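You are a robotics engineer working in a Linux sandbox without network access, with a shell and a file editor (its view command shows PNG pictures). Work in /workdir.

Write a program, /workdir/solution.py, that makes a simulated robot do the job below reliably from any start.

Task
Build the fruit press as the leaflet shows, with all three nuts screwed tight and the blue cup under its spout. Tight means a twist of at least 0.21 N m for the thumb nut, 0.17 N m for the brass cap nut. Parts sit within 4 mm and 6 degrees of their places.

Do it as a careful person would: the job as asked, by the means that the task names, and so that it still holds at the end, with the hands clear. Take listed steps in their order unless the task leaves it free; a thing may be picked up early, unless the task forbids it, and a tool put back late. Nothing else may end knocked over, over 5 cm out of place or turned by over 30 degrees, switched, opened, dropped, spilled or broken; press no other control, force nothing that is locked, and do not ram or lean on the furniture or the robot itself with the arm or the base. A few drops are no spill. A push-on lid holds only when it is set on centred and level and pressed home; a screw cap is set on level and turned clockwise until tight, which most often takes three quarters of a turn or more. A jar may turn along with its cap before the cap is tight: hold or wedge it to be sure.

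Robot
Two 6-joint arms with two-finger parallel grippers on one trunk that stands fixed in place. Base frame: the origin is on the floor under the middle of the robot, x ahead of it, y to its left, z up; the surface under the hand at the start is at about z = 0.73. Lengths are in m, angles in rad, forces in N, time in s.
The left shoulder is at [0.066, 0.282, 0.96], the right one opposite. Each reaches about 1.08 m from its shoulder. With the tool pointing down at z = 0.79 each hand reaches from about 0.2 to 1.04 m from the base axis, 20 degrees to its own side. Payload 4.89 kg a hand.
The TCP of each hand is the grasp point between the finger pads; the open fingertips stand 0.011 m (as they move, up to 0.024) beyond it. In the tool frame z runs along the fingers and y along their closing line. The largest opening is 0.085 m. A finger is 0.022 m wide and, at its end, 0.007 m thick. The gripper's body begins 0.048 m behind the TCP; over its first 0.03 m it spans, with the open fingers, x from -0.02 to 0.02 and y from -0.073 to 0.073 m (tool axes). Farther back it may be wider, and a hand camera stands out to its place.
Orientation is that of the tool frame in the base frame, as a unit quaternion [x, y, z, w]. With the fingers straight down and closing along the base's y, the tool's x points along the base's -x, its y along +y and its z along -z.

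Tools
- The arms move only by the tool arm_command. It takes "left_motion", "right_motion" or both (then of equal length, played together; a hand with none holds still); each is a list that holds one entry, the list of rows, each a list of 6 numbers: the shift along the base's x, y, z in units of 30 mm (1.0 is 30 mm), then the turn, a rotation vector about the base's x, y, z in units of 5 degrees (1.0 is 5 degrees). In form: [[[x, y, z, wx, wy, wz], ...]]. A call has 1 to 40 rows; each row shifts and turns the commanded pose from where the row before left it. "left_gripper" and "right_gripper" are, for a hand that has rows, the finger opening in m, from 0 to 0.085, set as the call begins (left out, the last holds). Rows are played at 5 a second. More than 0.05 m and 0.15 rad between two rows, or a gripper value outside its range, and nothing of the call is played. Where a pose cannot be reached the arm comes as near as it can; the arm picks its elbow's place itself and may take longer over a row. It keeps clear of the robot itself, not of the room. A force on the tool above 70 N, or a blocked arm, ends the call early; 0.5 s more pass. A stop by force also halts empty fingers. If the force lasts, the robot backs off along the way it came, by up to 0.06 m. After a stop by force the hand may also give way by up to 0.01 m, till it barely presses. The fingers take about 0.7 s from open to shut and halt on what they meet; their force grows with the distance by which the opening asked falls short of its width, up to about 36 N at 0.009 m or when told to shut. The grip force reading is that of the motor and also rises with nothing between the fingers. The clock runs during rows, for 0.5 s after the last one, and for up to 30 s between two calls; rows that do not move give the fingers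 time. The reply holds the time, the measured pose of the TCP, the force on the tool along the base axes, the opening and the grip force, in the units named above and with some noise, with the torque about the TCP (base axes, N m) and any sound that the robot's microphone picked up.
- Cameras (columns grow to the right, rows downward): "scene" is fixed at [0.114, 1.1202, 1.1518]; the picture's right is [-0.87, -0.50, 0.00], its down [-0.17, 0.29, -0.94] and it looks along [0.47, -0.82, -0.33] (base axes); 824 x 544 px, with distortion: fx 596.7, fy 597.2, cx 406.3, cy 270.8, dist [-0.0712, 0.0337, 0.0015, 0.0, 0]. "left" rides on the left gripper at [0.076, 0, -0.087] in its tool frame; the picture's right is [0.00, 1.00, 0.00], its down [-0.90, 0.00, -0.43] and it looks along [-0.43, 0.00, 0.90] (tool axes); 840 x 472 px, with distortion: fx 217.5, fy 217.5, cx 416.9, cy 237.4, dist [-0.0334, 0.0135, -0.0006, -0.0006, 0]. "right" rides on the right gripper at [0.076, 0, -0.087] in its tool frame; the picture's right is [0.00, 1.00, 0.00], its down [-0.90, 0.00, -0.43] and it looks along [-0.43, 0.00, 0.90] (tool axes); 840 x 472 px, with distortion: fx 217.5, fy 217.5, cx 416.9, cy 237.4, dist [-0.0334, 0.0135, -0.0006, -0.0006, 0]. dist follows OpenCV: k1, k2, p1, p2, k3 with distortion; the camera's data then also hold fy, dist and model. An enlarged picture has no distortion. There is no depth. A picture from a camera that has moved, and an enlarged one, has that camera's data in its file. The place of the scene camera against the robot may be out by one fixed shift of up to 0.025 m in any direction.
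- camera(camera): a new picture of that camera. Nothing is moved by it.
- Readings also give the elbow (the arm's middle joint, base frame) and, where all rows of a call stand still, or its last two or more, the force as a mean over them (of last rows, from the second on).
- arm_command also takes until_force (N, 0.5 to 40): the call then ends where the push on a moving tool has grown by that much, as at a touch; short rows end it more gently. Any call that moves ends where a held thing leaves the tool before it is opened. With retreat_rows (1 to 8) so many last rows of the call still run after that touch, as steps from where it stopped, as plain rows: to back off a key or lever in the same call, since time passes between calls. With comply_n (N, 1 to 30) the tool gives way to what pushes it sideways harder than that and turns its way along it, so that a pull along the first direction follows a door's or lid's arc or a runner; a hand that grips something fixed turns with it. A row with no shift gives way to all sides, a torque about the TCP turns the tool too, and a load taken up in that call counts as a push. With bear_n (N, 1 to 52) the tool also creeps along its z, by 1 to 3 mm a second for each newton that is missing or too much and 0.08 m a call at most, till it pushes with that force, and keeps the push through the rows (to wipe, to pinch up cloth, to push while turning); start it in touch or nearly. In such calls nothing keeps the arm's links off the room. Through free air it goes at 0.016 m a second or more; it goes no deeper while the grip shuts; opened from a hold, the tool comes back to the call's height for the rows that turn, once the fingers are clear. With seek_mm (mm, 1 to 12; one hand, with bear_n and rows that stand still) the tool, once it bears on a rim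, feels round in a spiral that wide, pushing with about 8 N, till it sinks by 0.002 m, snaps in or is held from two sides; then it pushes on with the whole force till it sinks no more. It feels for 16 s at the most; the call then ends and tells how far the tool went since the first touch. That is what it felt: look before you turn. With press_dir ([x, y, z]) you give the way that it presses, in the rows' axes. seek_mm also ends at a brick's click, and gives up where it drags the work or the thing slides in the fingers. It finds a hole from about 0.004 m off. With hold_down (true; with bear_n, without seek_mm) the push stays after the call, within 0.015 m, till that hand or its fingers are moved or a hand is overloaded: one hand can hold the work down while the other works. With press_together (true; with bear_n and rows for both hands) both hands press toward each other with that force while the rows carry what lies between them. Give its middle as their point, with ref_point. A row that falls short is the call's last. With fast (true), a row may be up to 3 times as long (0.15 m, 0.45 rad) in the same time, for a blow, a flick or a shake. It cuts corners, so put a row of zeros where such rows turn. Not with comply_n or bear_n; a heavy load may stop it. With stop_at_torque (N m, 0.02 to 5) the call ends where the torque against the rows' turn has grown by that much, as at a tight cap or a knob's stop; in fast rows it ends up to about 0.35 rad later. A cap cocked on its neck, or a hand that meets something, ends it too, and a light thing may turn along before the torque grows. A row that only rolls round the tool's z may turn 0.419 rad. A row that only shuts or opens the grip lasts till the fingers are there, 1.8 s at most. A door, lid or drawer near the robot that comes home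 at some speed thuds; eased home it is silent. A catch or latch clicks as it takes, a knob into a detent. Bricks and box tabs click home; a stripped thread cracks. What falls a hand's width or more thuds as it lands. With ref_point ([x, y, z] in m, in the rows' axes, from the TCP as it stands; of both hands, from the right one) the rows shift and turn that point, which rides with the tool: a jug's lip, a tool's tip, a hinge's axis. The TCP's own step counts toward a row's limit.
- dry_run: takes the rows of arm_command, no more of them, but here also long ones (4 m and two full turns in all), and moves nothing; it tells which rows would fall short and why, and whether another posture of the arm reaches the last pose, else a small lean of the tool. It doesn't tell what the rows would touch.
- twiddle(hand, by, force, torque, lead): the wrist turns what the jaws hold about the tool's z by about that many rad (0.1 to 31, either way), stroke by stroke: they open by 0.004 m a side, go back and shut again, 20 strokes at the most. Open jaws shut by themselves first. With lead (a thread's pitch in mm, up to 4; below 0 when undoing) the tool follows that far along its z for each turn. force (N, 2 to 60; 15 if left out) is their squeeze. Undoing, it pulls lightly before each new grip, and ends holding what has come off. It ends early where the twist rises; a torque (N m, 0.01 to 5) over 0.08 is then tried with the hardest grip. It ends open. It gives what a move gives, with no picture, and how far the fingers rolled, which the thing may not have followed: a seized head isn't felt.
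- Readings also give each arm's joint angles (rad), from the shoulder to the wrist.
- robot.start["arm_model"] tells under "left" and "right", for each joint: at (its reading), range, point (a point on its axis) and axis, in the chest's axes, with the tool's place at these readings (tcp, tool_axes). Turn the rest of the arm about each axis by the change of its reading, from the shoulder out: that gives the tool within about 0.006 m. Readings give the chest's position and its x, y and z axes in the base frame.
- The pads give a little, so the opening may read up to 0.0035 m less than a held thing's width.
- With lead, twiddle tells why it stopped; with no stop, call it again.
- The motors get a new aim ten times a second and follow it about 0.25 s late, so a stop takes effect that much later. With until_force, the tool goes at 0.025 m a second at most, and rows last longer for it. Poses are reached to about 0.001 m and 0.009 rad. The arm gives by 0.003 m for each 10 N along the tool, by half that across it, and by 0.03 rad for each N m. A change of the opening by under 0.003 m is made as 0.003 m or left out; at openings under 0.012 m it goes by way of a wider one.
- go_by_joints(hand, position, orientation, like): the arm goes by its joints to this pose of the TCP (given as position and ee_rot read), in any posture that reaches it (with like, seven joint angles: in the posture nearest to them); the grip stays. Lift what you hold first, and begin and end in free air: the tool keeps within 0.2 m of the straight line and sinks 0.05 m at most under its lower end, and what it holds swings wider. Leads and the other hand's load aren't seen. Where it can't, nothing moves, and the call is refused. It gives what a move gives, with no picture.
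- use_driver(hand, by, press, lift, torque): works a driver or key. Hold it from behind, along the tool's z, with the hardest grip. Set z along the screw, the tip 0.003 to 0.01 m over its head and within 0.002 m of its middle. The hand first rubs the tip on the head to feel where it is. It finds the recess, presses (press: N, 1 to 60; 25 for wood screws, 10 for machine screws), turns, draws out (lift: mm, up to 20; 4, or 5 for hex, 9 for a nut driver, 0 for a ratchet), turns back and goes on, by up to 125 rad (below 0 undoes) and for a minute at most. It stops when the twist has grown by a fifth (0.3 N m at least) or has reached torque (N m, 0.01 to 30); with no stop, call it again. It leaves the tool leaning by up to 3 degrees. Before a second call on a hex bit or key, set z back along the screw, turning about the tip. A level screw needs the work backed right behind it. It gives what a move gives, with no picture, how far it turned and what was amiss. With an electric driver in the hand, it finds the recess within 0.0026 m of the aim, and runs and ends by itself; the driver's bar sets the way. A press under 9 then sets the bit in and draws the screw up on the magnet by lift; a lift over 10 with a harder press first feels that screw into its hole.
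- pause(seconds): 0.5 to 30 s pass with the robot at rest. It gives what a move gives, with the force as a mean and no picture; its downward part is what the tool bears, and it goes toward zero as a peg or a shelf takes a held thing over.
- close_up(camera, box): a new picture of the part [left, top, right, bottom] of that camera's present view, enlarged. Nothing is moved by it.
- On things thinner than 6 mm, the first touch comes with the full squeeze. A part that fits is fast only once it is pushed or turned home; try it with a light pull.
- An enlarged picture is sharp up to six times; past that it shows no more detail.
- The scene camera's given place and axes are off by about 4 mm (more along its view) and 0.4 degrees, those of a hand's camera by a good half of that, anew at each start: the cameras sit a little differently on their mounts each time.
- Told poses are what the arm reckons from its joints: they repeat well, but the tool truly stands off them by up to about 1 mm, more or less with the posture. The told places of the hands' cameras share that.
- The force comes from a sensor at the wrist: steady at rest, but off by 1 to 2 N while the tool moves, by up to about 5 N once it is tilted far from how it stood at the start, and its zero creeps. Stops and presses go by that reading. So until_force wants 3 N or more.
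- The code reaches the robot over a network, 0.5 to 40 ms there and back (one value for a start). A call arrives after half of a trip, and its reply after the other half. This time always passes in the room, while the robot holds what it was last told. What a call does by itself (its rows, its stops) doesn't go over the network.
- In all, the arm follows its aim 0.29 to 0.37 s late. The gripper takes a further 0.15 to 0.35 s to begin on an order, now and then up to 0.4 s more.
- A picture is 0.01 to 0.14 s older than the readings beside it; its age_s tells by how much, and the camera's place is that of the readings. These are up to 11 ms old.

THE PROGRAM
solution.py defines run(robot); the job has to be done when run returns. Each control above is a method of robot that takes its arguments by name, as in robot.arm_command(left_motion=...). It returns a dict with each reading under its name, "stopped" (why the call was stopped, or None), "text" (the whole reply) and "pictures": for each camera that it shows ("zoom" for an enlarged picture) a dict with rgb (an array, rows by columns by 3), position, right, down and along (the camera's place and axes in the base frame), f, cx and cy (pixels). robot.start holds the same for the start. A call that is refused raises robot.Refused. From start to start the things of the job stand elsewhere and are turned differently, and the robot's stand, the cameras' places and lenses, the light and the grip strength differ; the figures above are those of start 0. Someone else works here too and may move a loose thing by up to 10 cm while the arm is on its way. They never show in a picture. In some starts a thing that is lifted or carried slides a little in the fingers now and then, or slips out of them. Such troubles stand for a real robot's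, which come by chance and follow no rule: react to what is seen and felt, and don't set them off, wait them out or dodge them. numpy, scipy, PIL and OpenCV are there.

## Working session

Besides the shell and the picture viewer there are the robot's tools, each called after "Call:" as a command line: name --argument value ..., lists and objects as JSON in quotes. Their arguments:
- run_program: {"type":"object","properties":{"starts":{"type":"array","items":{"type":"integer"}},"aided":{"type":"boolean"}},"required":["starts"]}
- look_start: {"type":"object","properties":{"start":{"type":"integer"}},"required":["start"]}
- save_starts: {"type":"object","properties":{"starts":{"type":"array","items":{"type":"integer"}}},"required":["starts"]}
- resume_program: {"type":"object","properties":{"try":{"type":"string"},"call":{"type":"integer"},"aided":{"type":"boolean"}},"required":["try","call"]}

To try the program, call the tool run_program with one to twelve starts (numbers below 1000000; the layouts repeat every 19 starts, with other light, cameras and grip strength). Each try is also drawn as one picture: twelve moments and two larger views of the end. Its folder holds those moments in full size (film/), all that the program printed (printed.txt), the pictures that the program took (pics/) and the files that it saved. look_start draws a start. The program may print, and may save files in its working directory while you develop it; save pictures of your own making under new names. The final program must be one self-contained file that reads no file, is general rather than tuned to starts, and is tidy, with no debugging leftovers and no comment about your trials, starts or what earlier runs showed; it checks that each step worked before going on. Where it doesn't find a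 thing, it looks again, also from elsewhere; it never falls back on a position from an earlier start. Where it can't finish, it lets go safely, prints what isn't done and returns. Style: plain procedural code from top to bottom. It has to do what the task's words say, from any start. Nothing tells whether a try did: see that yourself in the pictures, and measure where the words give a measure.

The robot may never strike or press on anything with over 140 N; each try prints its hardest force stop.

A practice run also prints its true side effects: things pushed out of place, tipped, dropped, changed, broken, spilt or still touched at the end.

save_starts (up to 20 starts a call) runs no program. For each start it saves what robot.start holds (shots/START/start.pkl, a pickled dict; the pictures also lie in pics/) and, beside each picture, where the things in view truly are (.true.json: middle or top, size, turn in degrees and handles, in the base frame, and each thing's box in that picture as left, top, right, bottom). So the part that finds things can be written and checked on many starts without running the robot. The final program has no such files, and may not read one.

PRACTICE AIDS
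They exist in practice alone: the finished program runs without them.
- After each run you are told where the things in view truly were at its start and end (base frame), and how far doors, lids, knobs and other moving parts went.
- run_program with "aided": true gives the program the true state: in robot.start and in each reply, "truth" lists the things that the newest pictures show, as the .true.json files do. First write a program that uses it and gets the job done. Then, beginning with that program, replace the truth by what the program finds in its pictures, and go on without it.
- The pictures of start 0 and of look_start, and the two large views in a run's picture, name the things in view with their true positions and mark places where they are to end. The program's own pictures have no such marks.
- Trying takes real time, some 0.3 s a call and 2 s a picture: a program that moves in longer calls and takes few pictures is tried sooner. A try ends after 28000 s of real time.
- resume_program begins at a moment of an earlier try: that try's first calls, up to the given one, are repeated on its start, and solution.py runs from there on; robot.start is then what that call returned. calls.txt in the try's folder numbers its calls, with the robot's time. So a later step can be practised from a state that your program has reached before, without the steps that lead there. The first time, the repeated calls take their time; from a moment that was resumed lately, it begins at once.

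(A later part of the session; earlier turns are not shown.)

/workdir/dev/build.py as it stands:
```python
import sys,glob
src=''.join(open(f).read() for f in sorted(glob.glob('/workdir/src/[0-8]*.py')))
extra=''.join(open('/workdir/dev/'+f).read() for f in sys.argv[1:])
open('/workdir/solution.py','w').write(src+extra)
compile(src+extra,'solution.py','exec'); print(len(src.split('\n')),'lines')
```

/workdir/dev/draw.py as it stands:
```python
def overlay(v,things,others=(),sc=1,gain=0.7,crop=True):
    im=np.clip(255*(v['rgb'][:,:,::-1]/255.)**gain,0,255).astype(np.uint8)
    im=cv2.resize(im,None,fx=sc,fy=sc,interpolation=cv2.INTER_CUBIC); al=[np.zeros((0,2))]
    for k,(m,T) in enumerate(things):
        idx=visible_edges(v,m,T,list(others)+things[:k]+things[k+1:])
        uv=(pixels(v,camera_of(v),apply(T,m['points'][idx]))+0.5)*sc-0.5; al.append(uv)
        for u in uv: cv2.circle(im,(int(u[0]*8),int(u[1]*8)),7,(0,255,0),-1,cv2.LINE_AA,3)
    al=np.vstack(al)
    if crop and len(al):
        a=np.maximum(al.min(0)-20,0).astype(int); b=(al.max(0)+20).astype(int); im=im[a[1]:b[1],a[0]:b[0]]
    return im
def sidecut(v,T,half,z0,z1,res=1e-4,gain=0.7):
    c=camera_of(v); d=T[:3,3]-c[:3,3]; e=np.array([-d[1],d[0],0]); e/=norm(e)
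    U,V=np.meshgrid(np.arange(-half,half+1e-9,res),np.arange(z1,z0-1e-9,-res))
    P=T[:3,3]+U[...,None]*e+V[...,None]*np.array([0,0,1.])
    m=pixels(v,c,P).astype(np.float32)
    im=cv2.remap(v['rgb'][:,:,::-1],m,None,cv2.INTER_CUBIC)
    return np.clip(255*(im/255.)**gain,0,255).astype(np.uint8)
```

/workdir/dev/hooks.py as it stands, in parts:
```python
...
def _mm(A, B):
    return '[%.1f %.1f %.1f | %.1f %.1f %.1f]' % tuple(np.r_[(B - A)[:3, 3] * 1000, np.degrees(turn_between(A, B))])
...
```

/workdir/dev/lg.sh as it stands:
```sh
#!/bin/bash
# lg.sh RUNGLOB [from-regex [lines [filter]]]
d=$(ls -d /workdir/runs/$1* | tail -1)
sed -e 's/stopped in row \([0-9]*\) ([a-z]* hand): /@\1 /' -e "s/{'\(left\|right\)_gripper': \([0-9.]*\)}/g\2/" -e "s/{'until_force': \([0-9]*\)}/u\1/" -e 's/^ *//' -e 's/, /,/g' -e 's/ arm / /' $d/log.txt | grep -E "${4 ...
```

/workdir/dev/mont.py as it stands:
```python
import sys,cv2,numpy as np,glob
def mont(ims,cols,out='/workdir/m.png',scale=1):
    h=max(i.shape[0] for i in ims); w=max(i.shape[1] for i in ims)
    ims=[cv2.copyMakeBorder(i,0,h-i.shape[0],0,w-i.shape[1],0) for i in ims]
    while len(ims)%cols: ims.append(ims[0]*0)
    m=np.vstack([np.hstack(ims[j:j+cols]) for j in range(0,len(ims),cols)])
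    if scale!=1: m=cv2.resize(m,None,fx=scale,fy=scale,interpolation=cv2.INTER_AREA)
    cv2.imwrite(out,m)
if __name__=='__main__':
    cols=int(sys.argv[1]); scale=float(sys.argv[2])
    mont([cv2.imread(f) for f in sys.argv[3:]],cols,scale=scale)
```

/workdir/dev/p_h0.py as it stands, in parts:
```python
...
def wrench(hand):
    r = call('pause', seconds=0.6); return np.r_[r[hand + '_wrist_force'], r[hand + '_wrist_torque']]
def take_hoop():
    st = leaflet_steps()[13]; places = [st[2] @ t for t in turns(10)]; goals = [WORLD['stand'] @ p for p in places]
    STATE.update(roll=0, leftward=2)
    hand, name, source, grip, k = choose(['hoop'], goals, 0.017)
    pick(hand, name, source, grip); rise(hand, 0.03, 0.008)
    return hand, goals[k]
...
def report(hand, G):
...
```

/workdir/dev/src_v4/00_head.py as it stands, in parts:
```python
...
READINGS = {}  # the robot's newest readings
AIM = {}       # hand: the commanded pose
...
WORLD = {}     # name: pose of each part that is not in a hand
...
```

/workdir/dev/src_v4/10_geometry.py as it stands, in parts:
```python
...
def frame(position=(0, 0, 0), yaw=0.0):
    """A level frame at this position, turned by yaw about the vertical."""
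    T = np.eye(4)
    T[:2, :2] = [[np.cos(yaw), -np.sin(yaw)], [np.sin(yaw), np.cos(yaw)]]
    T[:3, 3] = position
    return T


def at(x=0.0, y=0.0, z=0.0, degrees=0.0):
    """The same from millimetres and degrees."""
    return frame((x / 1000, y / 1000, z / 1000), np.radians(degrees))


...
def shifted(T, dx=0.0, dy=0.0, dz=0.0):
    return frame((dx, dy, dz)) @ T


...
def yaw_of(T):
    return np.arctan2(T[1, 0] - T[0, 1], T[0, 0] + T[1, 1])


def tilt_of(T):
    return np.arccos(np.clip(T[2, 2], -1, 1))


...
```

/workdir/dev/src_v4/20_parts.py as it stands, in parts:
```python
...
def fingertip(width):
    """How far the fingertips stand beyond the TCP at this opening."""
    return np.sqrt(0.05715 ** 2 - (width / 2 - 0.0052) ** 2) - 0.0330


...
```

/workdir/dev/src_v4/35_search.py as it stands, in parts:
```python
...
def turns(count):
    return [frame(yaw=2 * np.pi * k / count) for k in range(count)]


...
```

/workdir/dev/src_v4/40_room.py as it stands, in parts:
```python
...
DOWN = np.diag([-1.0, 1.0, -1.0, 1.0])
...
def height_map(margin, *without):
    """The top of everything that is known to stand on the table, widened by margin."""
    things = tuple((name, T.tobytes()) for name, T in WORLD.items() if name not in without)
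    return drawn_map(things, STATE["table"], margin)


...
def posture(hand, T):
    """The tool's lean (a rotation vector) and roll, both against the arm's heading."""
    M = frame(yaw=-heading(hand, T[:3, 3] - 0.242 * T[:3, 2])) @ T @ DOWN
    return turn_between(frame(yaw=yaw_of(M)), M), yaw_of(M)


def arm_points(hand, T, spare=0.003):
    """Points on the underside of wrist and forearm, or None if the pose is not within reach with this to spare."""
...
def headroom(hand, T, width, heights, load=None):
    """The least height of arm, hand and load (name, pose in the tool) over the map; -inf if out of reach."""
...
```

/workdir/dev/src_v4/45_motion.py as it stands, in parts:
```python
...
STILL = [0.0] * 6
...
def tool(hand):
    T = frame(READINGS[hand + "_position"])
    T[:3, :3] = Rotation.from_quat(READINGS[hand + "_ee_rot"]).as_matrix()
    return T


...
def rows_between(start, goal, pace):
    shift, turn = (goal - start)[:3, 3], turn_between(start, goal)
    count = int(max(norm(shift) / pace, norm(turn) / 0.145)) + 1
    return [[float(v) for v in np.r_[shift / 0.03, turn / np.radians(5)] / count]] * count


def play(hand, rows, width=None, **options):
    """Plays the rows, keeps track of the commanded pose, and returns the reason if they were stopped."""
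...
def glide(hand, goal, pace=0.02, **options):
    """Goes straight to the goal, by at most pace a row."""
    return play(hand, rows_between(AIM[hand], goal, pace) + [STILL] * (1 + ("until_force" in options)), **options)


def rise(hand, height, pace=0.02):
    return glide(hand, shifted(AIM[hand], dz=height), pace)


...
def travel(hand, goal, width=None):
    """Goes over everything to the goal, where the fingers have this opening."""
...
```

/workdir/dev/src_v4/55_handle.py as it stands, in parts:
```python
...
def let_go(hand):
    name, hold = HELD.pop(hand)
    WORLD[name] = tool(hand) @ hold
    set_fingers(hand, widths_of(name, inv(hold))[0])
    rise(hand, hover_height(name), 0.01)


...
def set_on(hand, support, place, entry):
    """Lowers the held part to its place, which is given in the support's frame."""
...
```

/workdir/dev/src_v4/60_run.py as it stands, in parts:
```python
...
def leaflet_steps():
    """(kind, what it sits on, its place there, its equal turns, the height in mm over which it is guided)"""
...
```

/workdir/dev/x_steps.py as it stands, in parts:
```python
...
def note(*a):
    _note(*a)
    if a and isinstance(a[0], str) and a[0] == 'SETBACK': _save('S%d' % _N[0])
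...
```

```bash
cd /workdir; cat dev/p_h1.py | head -40; W=200 bash dev/lg.sh 045 . 90 | cut -c1-200 | tail -70; ls runs/045_start63/ov runs/045_start63/film
```

```text
exec(open('/workdir/dev/p_h0.py').read())
c = ring('left', 'before')
hand, G = take_hoop(); G[:2, 3] = c
carry(hand, shifted(G, dz=0.042)); hold = HELD[hand][1]
glide(hand, shifted(G @ inv(hold), dz=0.025)); glide(hand, shifted(G @ inv(hold), dz=0.018), 0.003)
note('grip side', (AIM[hand] - G)[:2, 3] * 1000)
for x, y in [(0, 0), (0.8, 0), (-0.8, 0), (0, 0.8), (0, -0.8), (1.6, 0), (-1.6, 0), (0, 1.6), (0, -1.6), (0, 0)]:
    g = shifted(G @ inv(hold), x / 1000, y / 1000)
    glide(hand, shifted(g, dz=0.014), 0.002); W0 = wrench(hand)
    s = glide(hand, shifted(g, dz=0.006), 0.0006, until_force=3)
    W = wrench(hand) - W0
    p = np.array([-W[4], W[3]]) / max(W[2], 0.5) + (tool(hand) - G)[:2, 3] - 0.028 * W[:2] / max(W[2], 0.5)
    note('probe', x, y, _mm(G, tool(hand) @ hold), bool(s), W, 'at', np.round(p * 1000))
    glide(hand, shifted(g, dz=0.014), 0.002)
rise(hand, 0.03); measure_hold(hand)
put_back(hand); ring('left', 'after')
#328 553s l n=4  [0.6607,0.2307,0.9284] F [0.9,0.4,0.0] w 0.0168 43.1 
#329 554s pau r n=0 {'seconds': 0.6} [0.3997,-0.6603,1.14] F [-0.1,0.3,0.3] w 0.0605 0.0 
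#330 557s l n=16 u3 [0.66,0.2308,0.9245] F [0.5,0.5,-0.2] w 0.0168 43.1 @11 TOUCH
#331 558s pau r n=0 {'seconds': 0.6} [0.3997,-0.6603,1.14] F [-0.4,0.2,0.3] w 0.0605 0.0 
probe 0 0 [-0.6 0.3 10.5 | 0.4 0.9 -0.2] True [ 0.2   0.2   0.7  -0.06  0.04  0.01] at [-21. -63.]
#332 560s l n=3  [0.6601,0.2308,0.9281] F [-0.1,0.5,-0.5] w 0.0168 42.4 
#333 561s l n=2  [0.66,0.2308,0.9281] F [0.0,0.5,-0.4] w 0.0168 43.2 
#334 562s pau r n=0 {'seconds': 0.6} [0.3997,-0.6603,1.14] F [-0.2,0.4,0.3] w 0.0605 0.1 
#335 564s l n=16 u3 [0.6601,0.2309,0.9242] F [0.4,0.4,1.0] w 0.0168 43.1 @9 TOUCH
#336 565s pau r n=0 {'seconds': 0.6} [0.3997,-0.6603,1.14] F [0.0,0.3,0.4] w 0.0605 0.0 
probe 0.8 0 [-0.5 0.4 10.3 | 0.4 0.9 -0.2] True [ 0.4   0.1   2.   -0.06  0.06 -0.02] at [ 8. -1.]
#337 566s l n=4  [0.6608,0.2309,0.9286] F [0.5,0.5,-1.0] w 0.0168 43.0 
#338 568s l n=2  [0.6595,0.2305,0.9283] F [1.5,1.1,-0.5] w 0.0168 42.8 
#339 569s pau r n=0 {'seconds': 0.6} [0.3997,-0.6602,1.14] F [-0.2,0.6,0.2] w 0.0605 0.1 
#340 571s l n=16 u3 [0.6595,0.2309,0.9242] F [0.8,1.0,1.2] w 0.0168 42.8 @9 TOUCH
#341 572s pau r n=0 {'seconds': 0.6} [0.3997,-0.6603,1.1401] F [0.1,0.5,0.3] w 0.0605 0.1 
probe -0.8 0 [-1.1 0.4 10.3 | 0.4 0.9 -0.2] True [-0.7   0.1   1.7  -0.15 -0.01  0.02] at [ 61. -59.]
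#342 574s l n=4  [0.6597,0.2308,0.9284] F [0.5,0.4,-0.9] w 0.0168 43.2 
#343 575s l n=2  [0.6597,0.2308,0.9283] F [0.5,0.4,-0.6] w 0.0168 42.7 
#344 576s pau r n=0 {'seconds': 0.6} [0.3997,-0.6603,1.14] F [-0.1,0.3,0.4] w 0.0605 0.1 
#345 578s l n=16 u3 [0.66,0.2317,0.9241] F [0.1,0.5,1.2] w 0.0168 43.2 @9 TOUCH
#346 579s pau r n=0 {'seconds': 0.6} [0.3996,-0.6603,1.14] F [-0.2,0.6,0.5] w 0.0605 0.1 
probe 0 0.8 [-0.6 1.2 10.2 | 0.4 0.9 -0.2] True [-0.7   0.    1.7  -0.04 -0.11  0.  ] at [120.   8.]
#347 581s l n=4  [0.6597,0.2317,0.9284] F [0.2,0.5,-0.9] w 0.0168 42.6 
#348 582s l n=2  [0.6601,0.2302,0.9285] F [0.6,1.3,-0.8] w 0.0168 42.8 
#349 583s pau r n=0 {'seconds': 0.6} [0.3997,-0.6603,1.14] F [0.0,0.4,0.4] w 0.0605 0.2 
#350 585s l n=16 u3 [0.6599,0.2305,0.9241] F [0.3,0.8,1.2] w 0.0168 42.7 @9 TOUCH
#351 586s pau r n=0 {'seconds': 0.6} [0.3997,-0.6603,1.14] F [0.1,0.4,0.3] w 0.0605 0.0 
probe 0 -0.8 [-0.7 -0.0 10.2 | 0.4 0.9 -0.2] True [-0.2  -0.2   1.7   0.03  0.01 -0.02] at [41. 51.]
#352 588s l n=4  [0.6602,0.2306,0.9282] F [0.0,0.5,-0.8] w 0.0168 43.4 
#353 589s l n=2  [0.6608,0.2312,0.9283] F [-1.1,0.6,-0.3] w 0.0168 42.7 
#354 590s pau r n=0 {'seconds': 0.6} [0.3997,-0.6603,1.1401] F [-0.1,0.5,0.4] w 0.0605 0.1 
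#355 592s l n=16 u3 [0.661,0.2313,0.924] F [-0.1,0.9,1.8] w 0.0168 43.1 @10 TOUCH
#356 593s pau r n=0 {'seconds': 0.6} [0.3996,-0.6603,1.14] F [-0.1,0.3,0.4] w 0.0605 0.0 
probe 1.6 0 [0.5 0.8 9.9 | 0.4 0.7 -0.3] True [ 1.3   0.5   2.1  -0.13 -0.01  0.06] at [ 32. -38.]
#357 595s l n=4  [0.6614,0.2311,0.9282] F [-0.5,0.7,-0.8] w 0.0168 43.0 
#358 596s l n=3  [0.6579,0.2303,0.928] F [0.6,0.8,-0.1] w 0.0168 43.2 
#359 597s pau r n=0 {'seconds': 0.6} [0.3997,-0.6603,1.14] F [0.0,0.6,0.5] w 0.0605 0.0 
#360 599s l n=16 u3 [0.6586,0.2308,0.9258] F [0.5,0.8,1.4] w 0.0168 42.9 @7 TOUCH
#361 600s pau r n=0 {'seconds': 0.6} [0.3997,-0.6603,1.14] F [0.1,0.4,0.4] w 0.0605 0.1 
probe -1.6 0 [-1.8 0.3 11.6 | 0.3 0.4 -0.3] True [-0.4  -0.1   1.7   0.01 -0.04  0.01] at [72. 38.]
#362 601s l n=3  [0.6586,0.2306,0.9282] F [0.3,0.7,-0.9] w 0.0168 42.8 
#363 603s l n=3  [0.6603,0.2323,0.9285] F [-0.1,0.4,-0.5] w 0.0168 42.9 
#364 604s pau r n=0 {'seconds': 0.6} [0.3997,-0.6603,1.14] F [0.0,0.3,0.5] w 0.0605 0.0 
#365 606s l n=16 u3 [0.6604,0.2324,0.9255] F [0.0,0.6,1.4] w 0.0168 42.6 @8 TOUCH
#366 607s pau r n=0 {'seconds': 0.6} [0.3997,-0.6603,1.14] F [0.1,0.3,0.3] w 0.0605 0.1 
probe 0 1.6 [-0.1 1.8 11.4 | 0.3 0.6 -0.3] True [ 0.4   0.    1.6  -0.02  0.07  0.  ] at [-7. 19.]
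#367 608s l n=3  [0.6602,0.2326,0.9285] F [1.0,-0.1,-0.8] w 0.0168 43.1 
#368 609s l n=3  [0.66,0.2291,0.9286] F [0.3,0.7,-0.1] w 0.0168 41.7 
#369 610s pau r n=0 {'seconds': 0.6} [0.3997,-0.6603,1.14] F [0.1,0.4,0.4] w 0.0605 0.1 
#370 613s l n=16 u3 [0.66,0.2294,0.9224] F [0.3,0.8,1.2] w 0.0168 43.1 @11 TOUCH
#371 614s pau r n=0 {'seconds': 0.6} [0.3997,-0.6603,1.1401] F [0.1,0.2,0.4] w 0.0605 0.2 
probe 0 -1.6 [-0.6 -1.0 8.3 | 0.5 0.7 -0.3] True [-0.1   0.7   1.8   0.   -0.03  0.03] at [62. 18.]
#372 616s l n=4  [0.6596,0.2294,0.929] F [0.3,0.3,-0.5] w 0.0168 42.7 
#373 617s l n=2  [0.6604,0.2302,0.9286] F [0.0,-0.1,-0.4] w 0.0168 42.8 
#374 618s pau r n=0 {'seconds': 0.6} [0.3997,-0.6603,1.14] F [0.0,0.5,0.5] w 0.0605 0.2 
#375 621s l n=16 u3 [0.6603,0.2306,0.9225] F [0.2,0.9,1.0] w 0.0168 42.6 @12 TOUCH
#376 622s pau r n=0 {'seconds': 0.6} [0.3997,-0.6603,1.14] F [0.1,0.5,0.4] w 0.0605 0.0 
probe 0 0 [-0.3 0.1 8.4 | 0.5 0.7 -0.3] True [ 0.1   0.6   1.6  -0.08 -0.03  0.02] at [ 61. -30.]
#377 624s l n=4  [0.6599,0.2304,0.9284] F [0.2,0.3,-0.8] w 0.0168 42.8 
#378 625s l n=3  [0.6601,0.2306,0.9583] F [0.6,0.3,-1.0] w 0.0168 43.2 
hold [0.0 -0.1 0.7 | -0.8 0.2 0.0] 0.71 0.71 0.71
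#380 630s l n=21  [0.553,0.4789,0.8145] F [0.2,0.3,3.6] w 0.0175 42.7 
hold [3.9 -0.7 5.4 | -4.5 -14.5 0.7] 0.15 0.24 0.36
#382 631s l n=3  [0.5578,0.4771,0.8035] F [0.3,1.0,3.6] w 0.0172 42.3 
#383 632s l n=2  [0.5583,0.4785,0.7998] F [-1.2,2.4,18.4] w 0.0172 42.9 
#384 634s l n=13 u4 [0.5581,0.4775,0.7998] F [0.4,0.5,3.5] w 0.0172 42.9 @3 TOUCH
down [0.9 0.3 29.8 | -0.8 -0.4 -0.1]
#385 636s l n=2 g0.026 [0.558,0.4776,0.7998] F [0.9,0.4,0.5] w 0.0261 0.0 
#386 637s l n=5  [0.5568,0.4774,0.831] F [1.0,0.5,0.4] w 0.0261 0.0 
runs/045_start63/film:
00_0s.png
01_30s.png
02_59s.png
03_105s.png
04_135s.png
05_172s.png
06_229s.png
07_288s.png
08_360s.png
09_445s.png
10_552s.png
11_648s.png

runs/045_start63/ov:
0319_mhoop_0.jpg
0319_mhoop_1.jpg
0325_holdhoop_0.jpg
0379_holdhoop_0.jpg
0381_holdhoop_0.jpg
```

```bash
cd /workdir; ls runs/045_start63/pics | tail -12; python dev/mont.py 2 1.0 runs/045_start63/ov/0325_holdhoop_0.jpg runs/045_start63/ov/0379_holdhoop_0.jpg runs/045_start63/ov/0381_holdhoop_0.jpg runs/045_start63/film/11_648s.png
```

```text
366_zoom.json
366_zoom.png
423_zoom.json
423_zoom.png
425_zoom.json
425_zoom.png
433_zoom.json
433_zoom.png
436_zoom.json
436_zoom.png
438_zoom.json
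438_zoom.png
```

View /workdir/m.png

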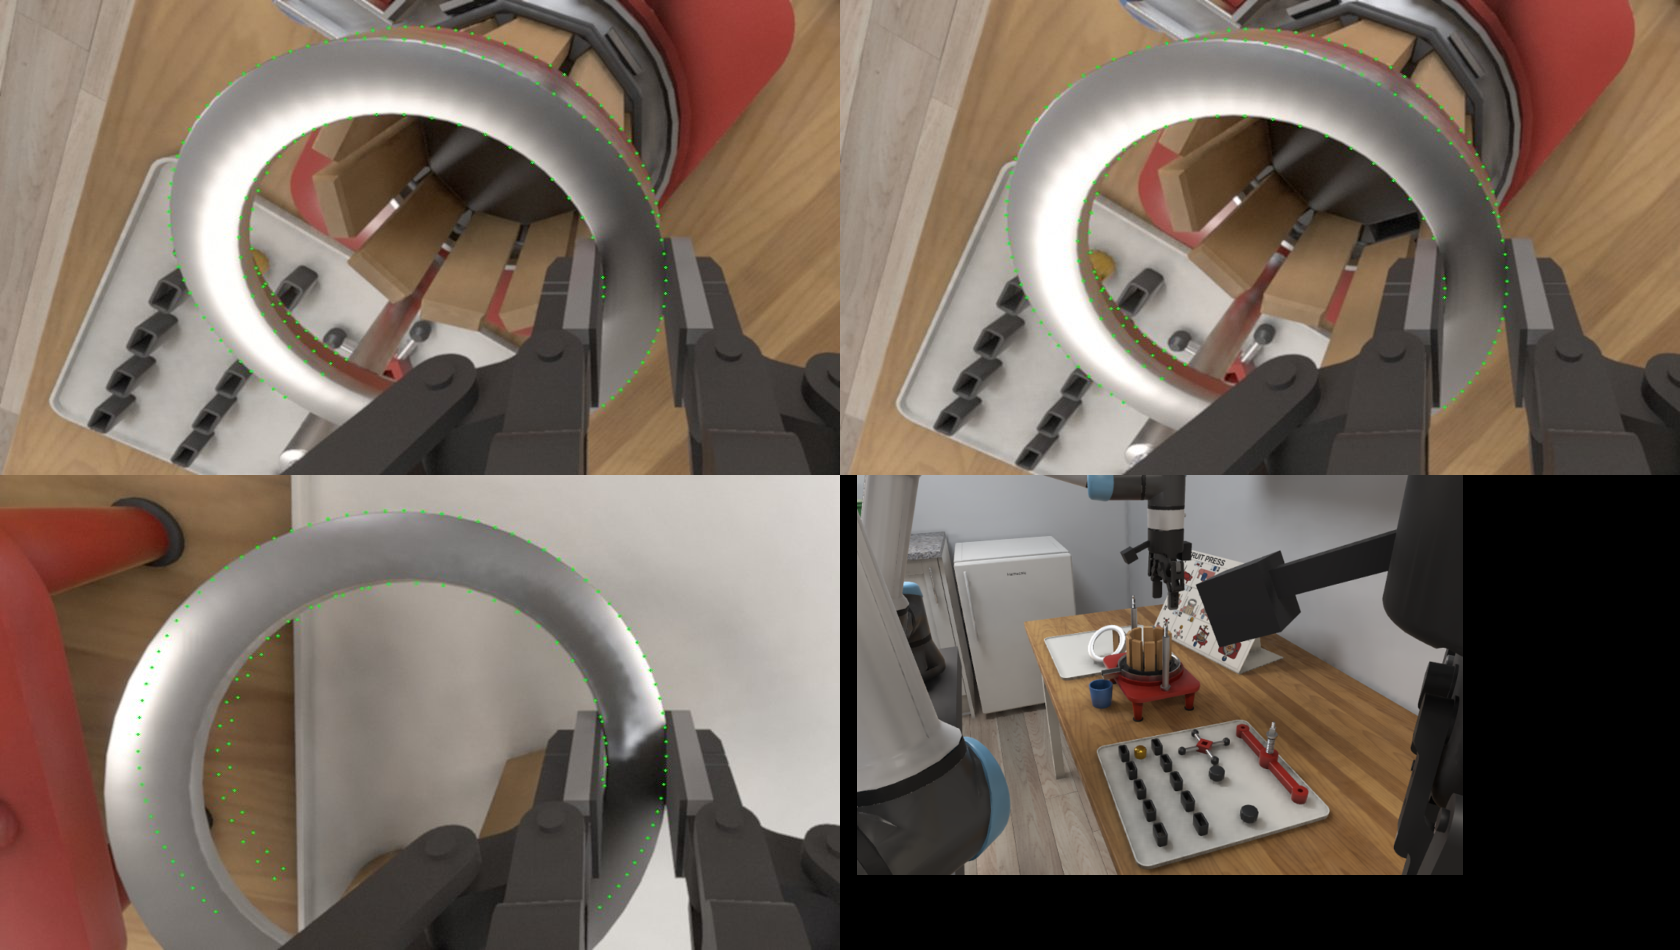

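```bash
cd /workdir; cat src/10_geometry.py | sed -n 1,70p; cat src/35_search.py | sed -n 1,151p | grep -n "def \|^[A-Z]" ; grep -n "def tumble" -A22 src/*.py | cut -d- -f3- ; grep -n "^FREE\|^ROUGH\|^UPRIGHT\|^NEAR\|^FAR\|^FOUND" src/*
```

```text
# ---------------------------------------------------------------- frames

def frame(position=(0, 0, 0), yaw=0.0):
    """A level frame at this position, turned by yaw about the vertical."""
    T = np.eye(4)
    T[:2, :2] = [[np.cos(yaw), -np.sin(yaw)], [np.sin(yaw), np.cos(yaw)]]
    T[:3, 3] = position
    return T


def at(x=0.0, y=0.0, z=0.0, degrees=0.0):
    """The same from millimetres and degrees."""
    return frame((x / 1000, y / 1000, z / 1000), np.radians(degrees))


def twist(x):
    """The frame for a shift x[:3] and a rotation vector x[3:6]."""
    T = frame(x[:3])
    T[:3, :3] = cv2.Rodrigues(np.array(x[3:6], float))[0]
    return T


def shifted(T, dx=0.0, dy=0.0, dz=0.0):
    return frame((dx, dy, dz)) @ T


def apply(T, points):
    return np.asarray(points, float) @ T[:3, :3].T + T[:3, 3]


def yaw_of(T):
    return np.arctan2(T[1, 0] - T[0, 1], T[0, 0] + T[1, 1])


def tilt_of(T):
    return np.arccos(np.clip(T[2, 2], -1, 1))


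def turn_between(A, B):
    return Rotation.from_matrix(B[:3, :3] @ A[:3, :3].T).as_rotvec()


def wrap(angle, period=2 * np.pi):
    return (angle + period / 2) % period - period / 2


def apart(A, B):
    """Level distance between two frames."""
    return norm(A[:2, 3] - B[:2, 3])


# ---------------------------------------------------------------- shapes, as unions of convex solids (mm)

def lathe(profile, x=0.0, y=0.0, sides=36, phase=0.0):
    """Corners of a convex solid of revolution; profile lists (radius, height)."""
    a = np.radians(phase) + np.arange(sides) * 2 * np.pi / sides
    return np.vstack([np.c_[x + r * np.cos(a), y + r * np.sin(a), a * 0 + z] for r, z in profile])


def rod(radius, z0, z1, x=0.0, y=0.0, sides=36):
    return lathe([(radius, z0), (radius, z1)], x, y, sides)


def block(x0, x1, y0, y1, z0, z1):
    return np.array([(x, y, z) for x in (x0, x1) for y in (y0, y1) for z in (z0, z1)], float)


def turned(points, degrees):
    return apply(frame(yaw=np.radians(degrees)), points)

4:def coloured(rgb, colour):
9:    def above(value, limit, softness):
20:def top_view(view, middle, z, radius, cell):
30:def edge_field(rgb):
39:def outline_template(model, T, cell):
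61:def search(view, model, middle, radius, foot, count, rest=np.eye(4)):
87:def likeliest(views, model, T, moves, others, cell=0.001):
111:def jolts(model, scale, count):
120:def polish(views, model, T, others, scales):
129:def tumble(views, model, T, others):
143:def turns(count):
147:def nearby(model):
src/35_search.py:129:def tumble(views, model, T, others):
    """The pose near T, however raised or tilted, that fits the views best, and its score."""
    middle = frame(model["points"].mean(0))
    ray = camera_of(views[0])[:3, 3] - (T @ middle)[:3, 3]
    tilts = [middle @ twist((0, 0, 0, *T[:3, :3].T @ (a, b, 0))) @ inv(middle)
             for a in np.arange(-3, 4) * 0.13 for b in np.arange(-3, 4) * 0.13]
    lifts = [inv(T) @ frame(ray / norm(ray) * lift) @ T for lift in np.arange(-0.008, 0.05, 0.004)]
    scales = (2.2, 1.8, 1.4, 1, 0.7, 0.4) if np.ptp(model["corners"], axis=0).max() > 0.14 else (1, 0.7, 0.4)
    T = likeliest(views, model, T, [lift @ tilt for lift in lifts for tilt in tilts], (), 0.0025 * scales[0])
    for scale in scales:
        T = likeliest(views, model, T, jolts(model, scale, 500), others, 0.0025 * scale)
    return polish(views, model, T, others, [0])


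def turns(count):
    return [frame(yaw=2 * np.pi * k / count) for k in range(count)]


def nearby(model):
    """Level moves of up to 12 mm and 16 degrees."""
    steps = np.arange(-12, 13, 2)
    angles = {0: [0], 1: range(-16, 17, 2)}.get(model["symmetry"], range(-6, 7, 2))
    return [at(x, y, 0, a) for x in steps for y in steps for a in angles]
src/30_vision.py:5:FAR, NEAR = (0.008, 0.005, 0.003, 0.0015, 0.0008, 0.0005), (0.003, 0.0015, 0.0008, 0.0005)
src/50_find.py:5:ROUGH = (0.006, 0.006, 0, 0, 0, 0.1)
src/50_find.py:6:UPRIGHT = (0.004, 0.004, 0.003, 0, 0, 0.08)
src/50_find.py:7:FREE = (0.004, 0.004, 0.003, 0.05, 0.05, 0.08)
```

```bash
cd /workdir; cat > dev/p_h4.py <<'EOF'
exec(open('/workdir/dev/p_h0.py').read())
hand, G = take_hoop()
set_on(hand, 'stand', inv(WORLD['stand']) @ G, 0.017); G = WORLD['stand'] @ leaflet_steps()[13][2]
let_go(hand); report(hand, G)
for attempt in range(2):
    T = WORLD['hoop']; G = frame(G[:3, 3], yaw_of(T))
    if tilt_of(T) < 0.01 and T[2, 3] < G[2, 3] + 0.001: break
    P = max((turn @ at(y=52, z=20) for turn in turns(36)), key=lambda P: (T @ P)[2, 3])
    ways = [P @ turn @ frame((0, 0, fingertip(0))) @ DOWN for turn in turns(4)]
    heights = height_map(0.004, 'hoop')
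    ways = [w for w in ways if headroom(hand, G @ w, 0, heights) > -0.001 and arm_points(hand, shifted(G @ w, dz=0.04)) is not None]
    w = min(ways, key=lambda w: abs(posture(hand, G @ w)[1]))
    end = G @ w; start = frame((T @ P)[:3, 3] - (G @ P)[:3, 3]) @ end
    note('press at', np.degrees(np.arctan2(*(G @ P - G)[1::-1, 3])), _mm(end, start))
    travel(hand, shifted(start, dz=0.025), 0); glide(hand, shifted(start, dz=0.003), 0.004); W0 = wrench(hand)
    n = int((start - end)[2, 3] / 0.001) + 1
    for s in np.r_[np.linspace(0, 1, n + 1), 1.1, 1.2, 1.3]:
        g = frame((start - end)[:3, 3] * (1 - min(s, 1)) - np.array([0, 0, max(s - 1, 0) * 0.01])) @ end
        play(hand, rows_between(AIM[hand], g, 0.002) + [STILL] * 2); AIM[hand] = g
        W = np.r_[READINGS[hand + '_wrist_force'], READINGS[hand + '_wrist_torque']] - W0
        note('push', s, _mm(end, tool(hand)), W[:3])
        if W[2] > 30: break
    rise(hand, 0.03, 0.005); report(hand, G)
EOF
echo '{"first":13,"last":12,"from":"044_start63","post":"p_h4.py"}' > dev/cfg.json; python dev/build.py hooks.py x_steps.py
```

```text
1815 lines
```

Call:
resume_program --try "044_start63" --call 307

```text
start 63: the program ran to its end; ended at 589 s after 52 calls; force stops 0; side effects: none; picture: runs/049_start63/film.png
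truly, at the start (base frame, m): fruit press stand middle [0.615, 0.201, 0.846], turned -90.0 degrees; tasting cup middle [0.447, 0.489, 0.762], turned 84.0 degrees; juice pan middle [0.662, 0.583, 0.746], turned -90.0 degrees; basket floor middle [0.492, 0.603, 0.745], turned -90.0 degrees; wooden stave middle [0.471, -0.031, 0.779], turned -93.0 degrees; wooden stave middle [0.468, -0.087, 0.779], turned -93.0 degrees; wooden stave middle [0.465, -0.143, 0.779], turned -93.0 degrees; wooden stave middle [0.462, -0.199, 0.779], turned -93.0 degrees; wooden stave middle [0.459, -0.255, 0.779], turned -93.0 degrees; wooden stave middle [0.541, -0.035, 0.779], turned -93.0 degrees; wooden stave middle [0.538, -0.091, 0.779], turned -93.0 degrees; wooden stave middle [0.535, -0.147, 0.779], turned -93.0 degrees; wooden stave middle [0.532, -0.203, 0.779], turned -93.0 degrees; wooden stave middle [0.529, -0.259, 0.779], turned -93.0 degrees; basket hoop middle [0.565, 0.427, 0.745], turned -90.0 degrees; press plunger middle [0.707, 0.42, 0.78], turned -90.0 degrees
truly, at the end (base frame, m): fruit press stand middle [0.615, 0.201, 0.846], turned -90.0 degrees; tasting cup middle [0.49, 0.201, 0.757], turned 54.0 degrees; juice pan middle [0.594, 0.201, 0.811], turned -90.0 degrees; basket floor middle [0.615, 0.2, 0.814], turned 163.0 degrees; wooden stave middle [0.666, 0.2, 0.853], turned -90.0 degrees; wooden stave middle [0.656, 0.172, 0.853], turned 54.0 degrees; wooden stave middle [0.631, 0.153, 0.853], turned 18.0 degrees; wooden stave middle [0.6, 0.248, 0.853], turned 18.0 degrees; wooden stave middle [0.575, 0.171, 0.853], turned -53.0 degrees; wooden stave middle [0.655, 0.23, 0.853], turned -54.0 degrees; wooden stave middle [0.63, 0.248, 0.853], turned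 -18.0 degrees; wooden stave middle [0.601, 0.153, 0.853], turned -17.0 degrees; wooden stave middle [0.575, 0.229, 0.853], turned 55.0 degrees; wooden stave middle [0.567, 0.201, 0.853], turned -90.0 degrees; basket hoop middle [0.615, 0.202, 0.891], turned -162.0 degrees; press plunger middle [0.707, 0.42, 0.78], turned -90.0 degrees
result [2.3 5.3 2.2 | -1.2 1.5 0.0] 0.69
result [2.0 3.5 1.9 | -1.2 1.8 0.0] 0.72
result [-0.4 1.5 0.9 | 0.4 0.4 -0.0] 0.72
```

```bash
cd /workdir; W=200 bash dev/lg.sh 049 . 90 'push|press at|result|down|TOUCH|hold'; python dev/mont.py 2 1.0 $(ls runs/049_start63/ov/*res*)
```

```text
hold [-0.9 0.6 -0.1 | -0.4 -0.7 -0.0] 0.73 0.73 0.73
#323 540s l n=11 u4 [0.6592,0.2319,0.9254] F [1.1,1.4,0.1] w 0.0168 42.3 @6 TOUCH
down [0.6 0.7 10.8 | 0.9 0.5 -0.3]
result [2.3 5.3 2.2 | -1.2 1.5 0.0] 0.69 misfit 1.6
press at -139.83 [2.8 5.7 4.0 | 0.0 0.0 0.0]
push 0.0 [2.6 5.4 4.4 | 0.4 0.9 -0.2] [-0.2 -0.1  0.3]
push 0.25 [2.1 3.7 3.4 | 0.4 0.9 -0.2] [ 0.3 -0.3  1.8]
push 0.5 [1.9 2.8 3.2 | 0.6 1.0 -0.2] [ 0.4 -0.2  2.6]
push 0.75 [1.2 0.9 2.7 | 0.5 0.9 -0.2] [0.7 0.5 4.1]
push 1.0 [0.3 -0.2 2.5 | 0.6 0.7 -0.2] [1.2 0.2 6.5]
push 1.1 [0.3 -0.2 2.5 | 0.6 0.7 -0.2] [1.2 0.  6.6]
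push 1.2 [0.3 -0.8 2.3 | 0.6 0.6 -0.3] [ 0.9 -0.3  9.4]
push 1.3 [0.2 -1.1 2.2 | 0.6 0.6 -0.3] [ 1.  -0.5 11. ]
result [2.0 3.5 1.9 | -1.2 1.8 0.0] 0.72 misfit 1.19
press at -149.83 [2.6 3.9 3.8 | 0.0 0.0 0.0]
push 0.0 [2.3 4.4 3.8 | -0.4 0.7 -0.4] [ 0.2  0.4 -0.5]
push 0.25 [2.2 3.4 3.6 | -0.5 0.8 -0.5] [0.6 0.7 1.6]
push 0.5 [1.8 2.1 3.0 | -0.5 0.8 -0.4] [0.8 0.  3.6]
push 0.75 [0.7 1.2 2.9 | -0.4 0.6 -0.4] [1.5 0.4 4.2]
push 1.0 [0.5 -0.2 2.7 | -0.4 0.5 -0.4] [1.5 0.2 6. ]
push 1.1 [0.6 0.0 2.6 | -0.4 0.5 -0.4] [ 1.7 -0.2  8.2]
push 1.2 [0.8 0.1 2.5 | -0.5 0.5 -0.4] [ 1.6 -0.5 10.2]
push 1.3 [0.1 0.0 0.2 | -0.5 0.7 -0.4] [-0.2 -0.6  8.4]
result [-0.4 1.5 0.9 | 0.4 0.4 -0.0] 0.72 misfit 0.43
```

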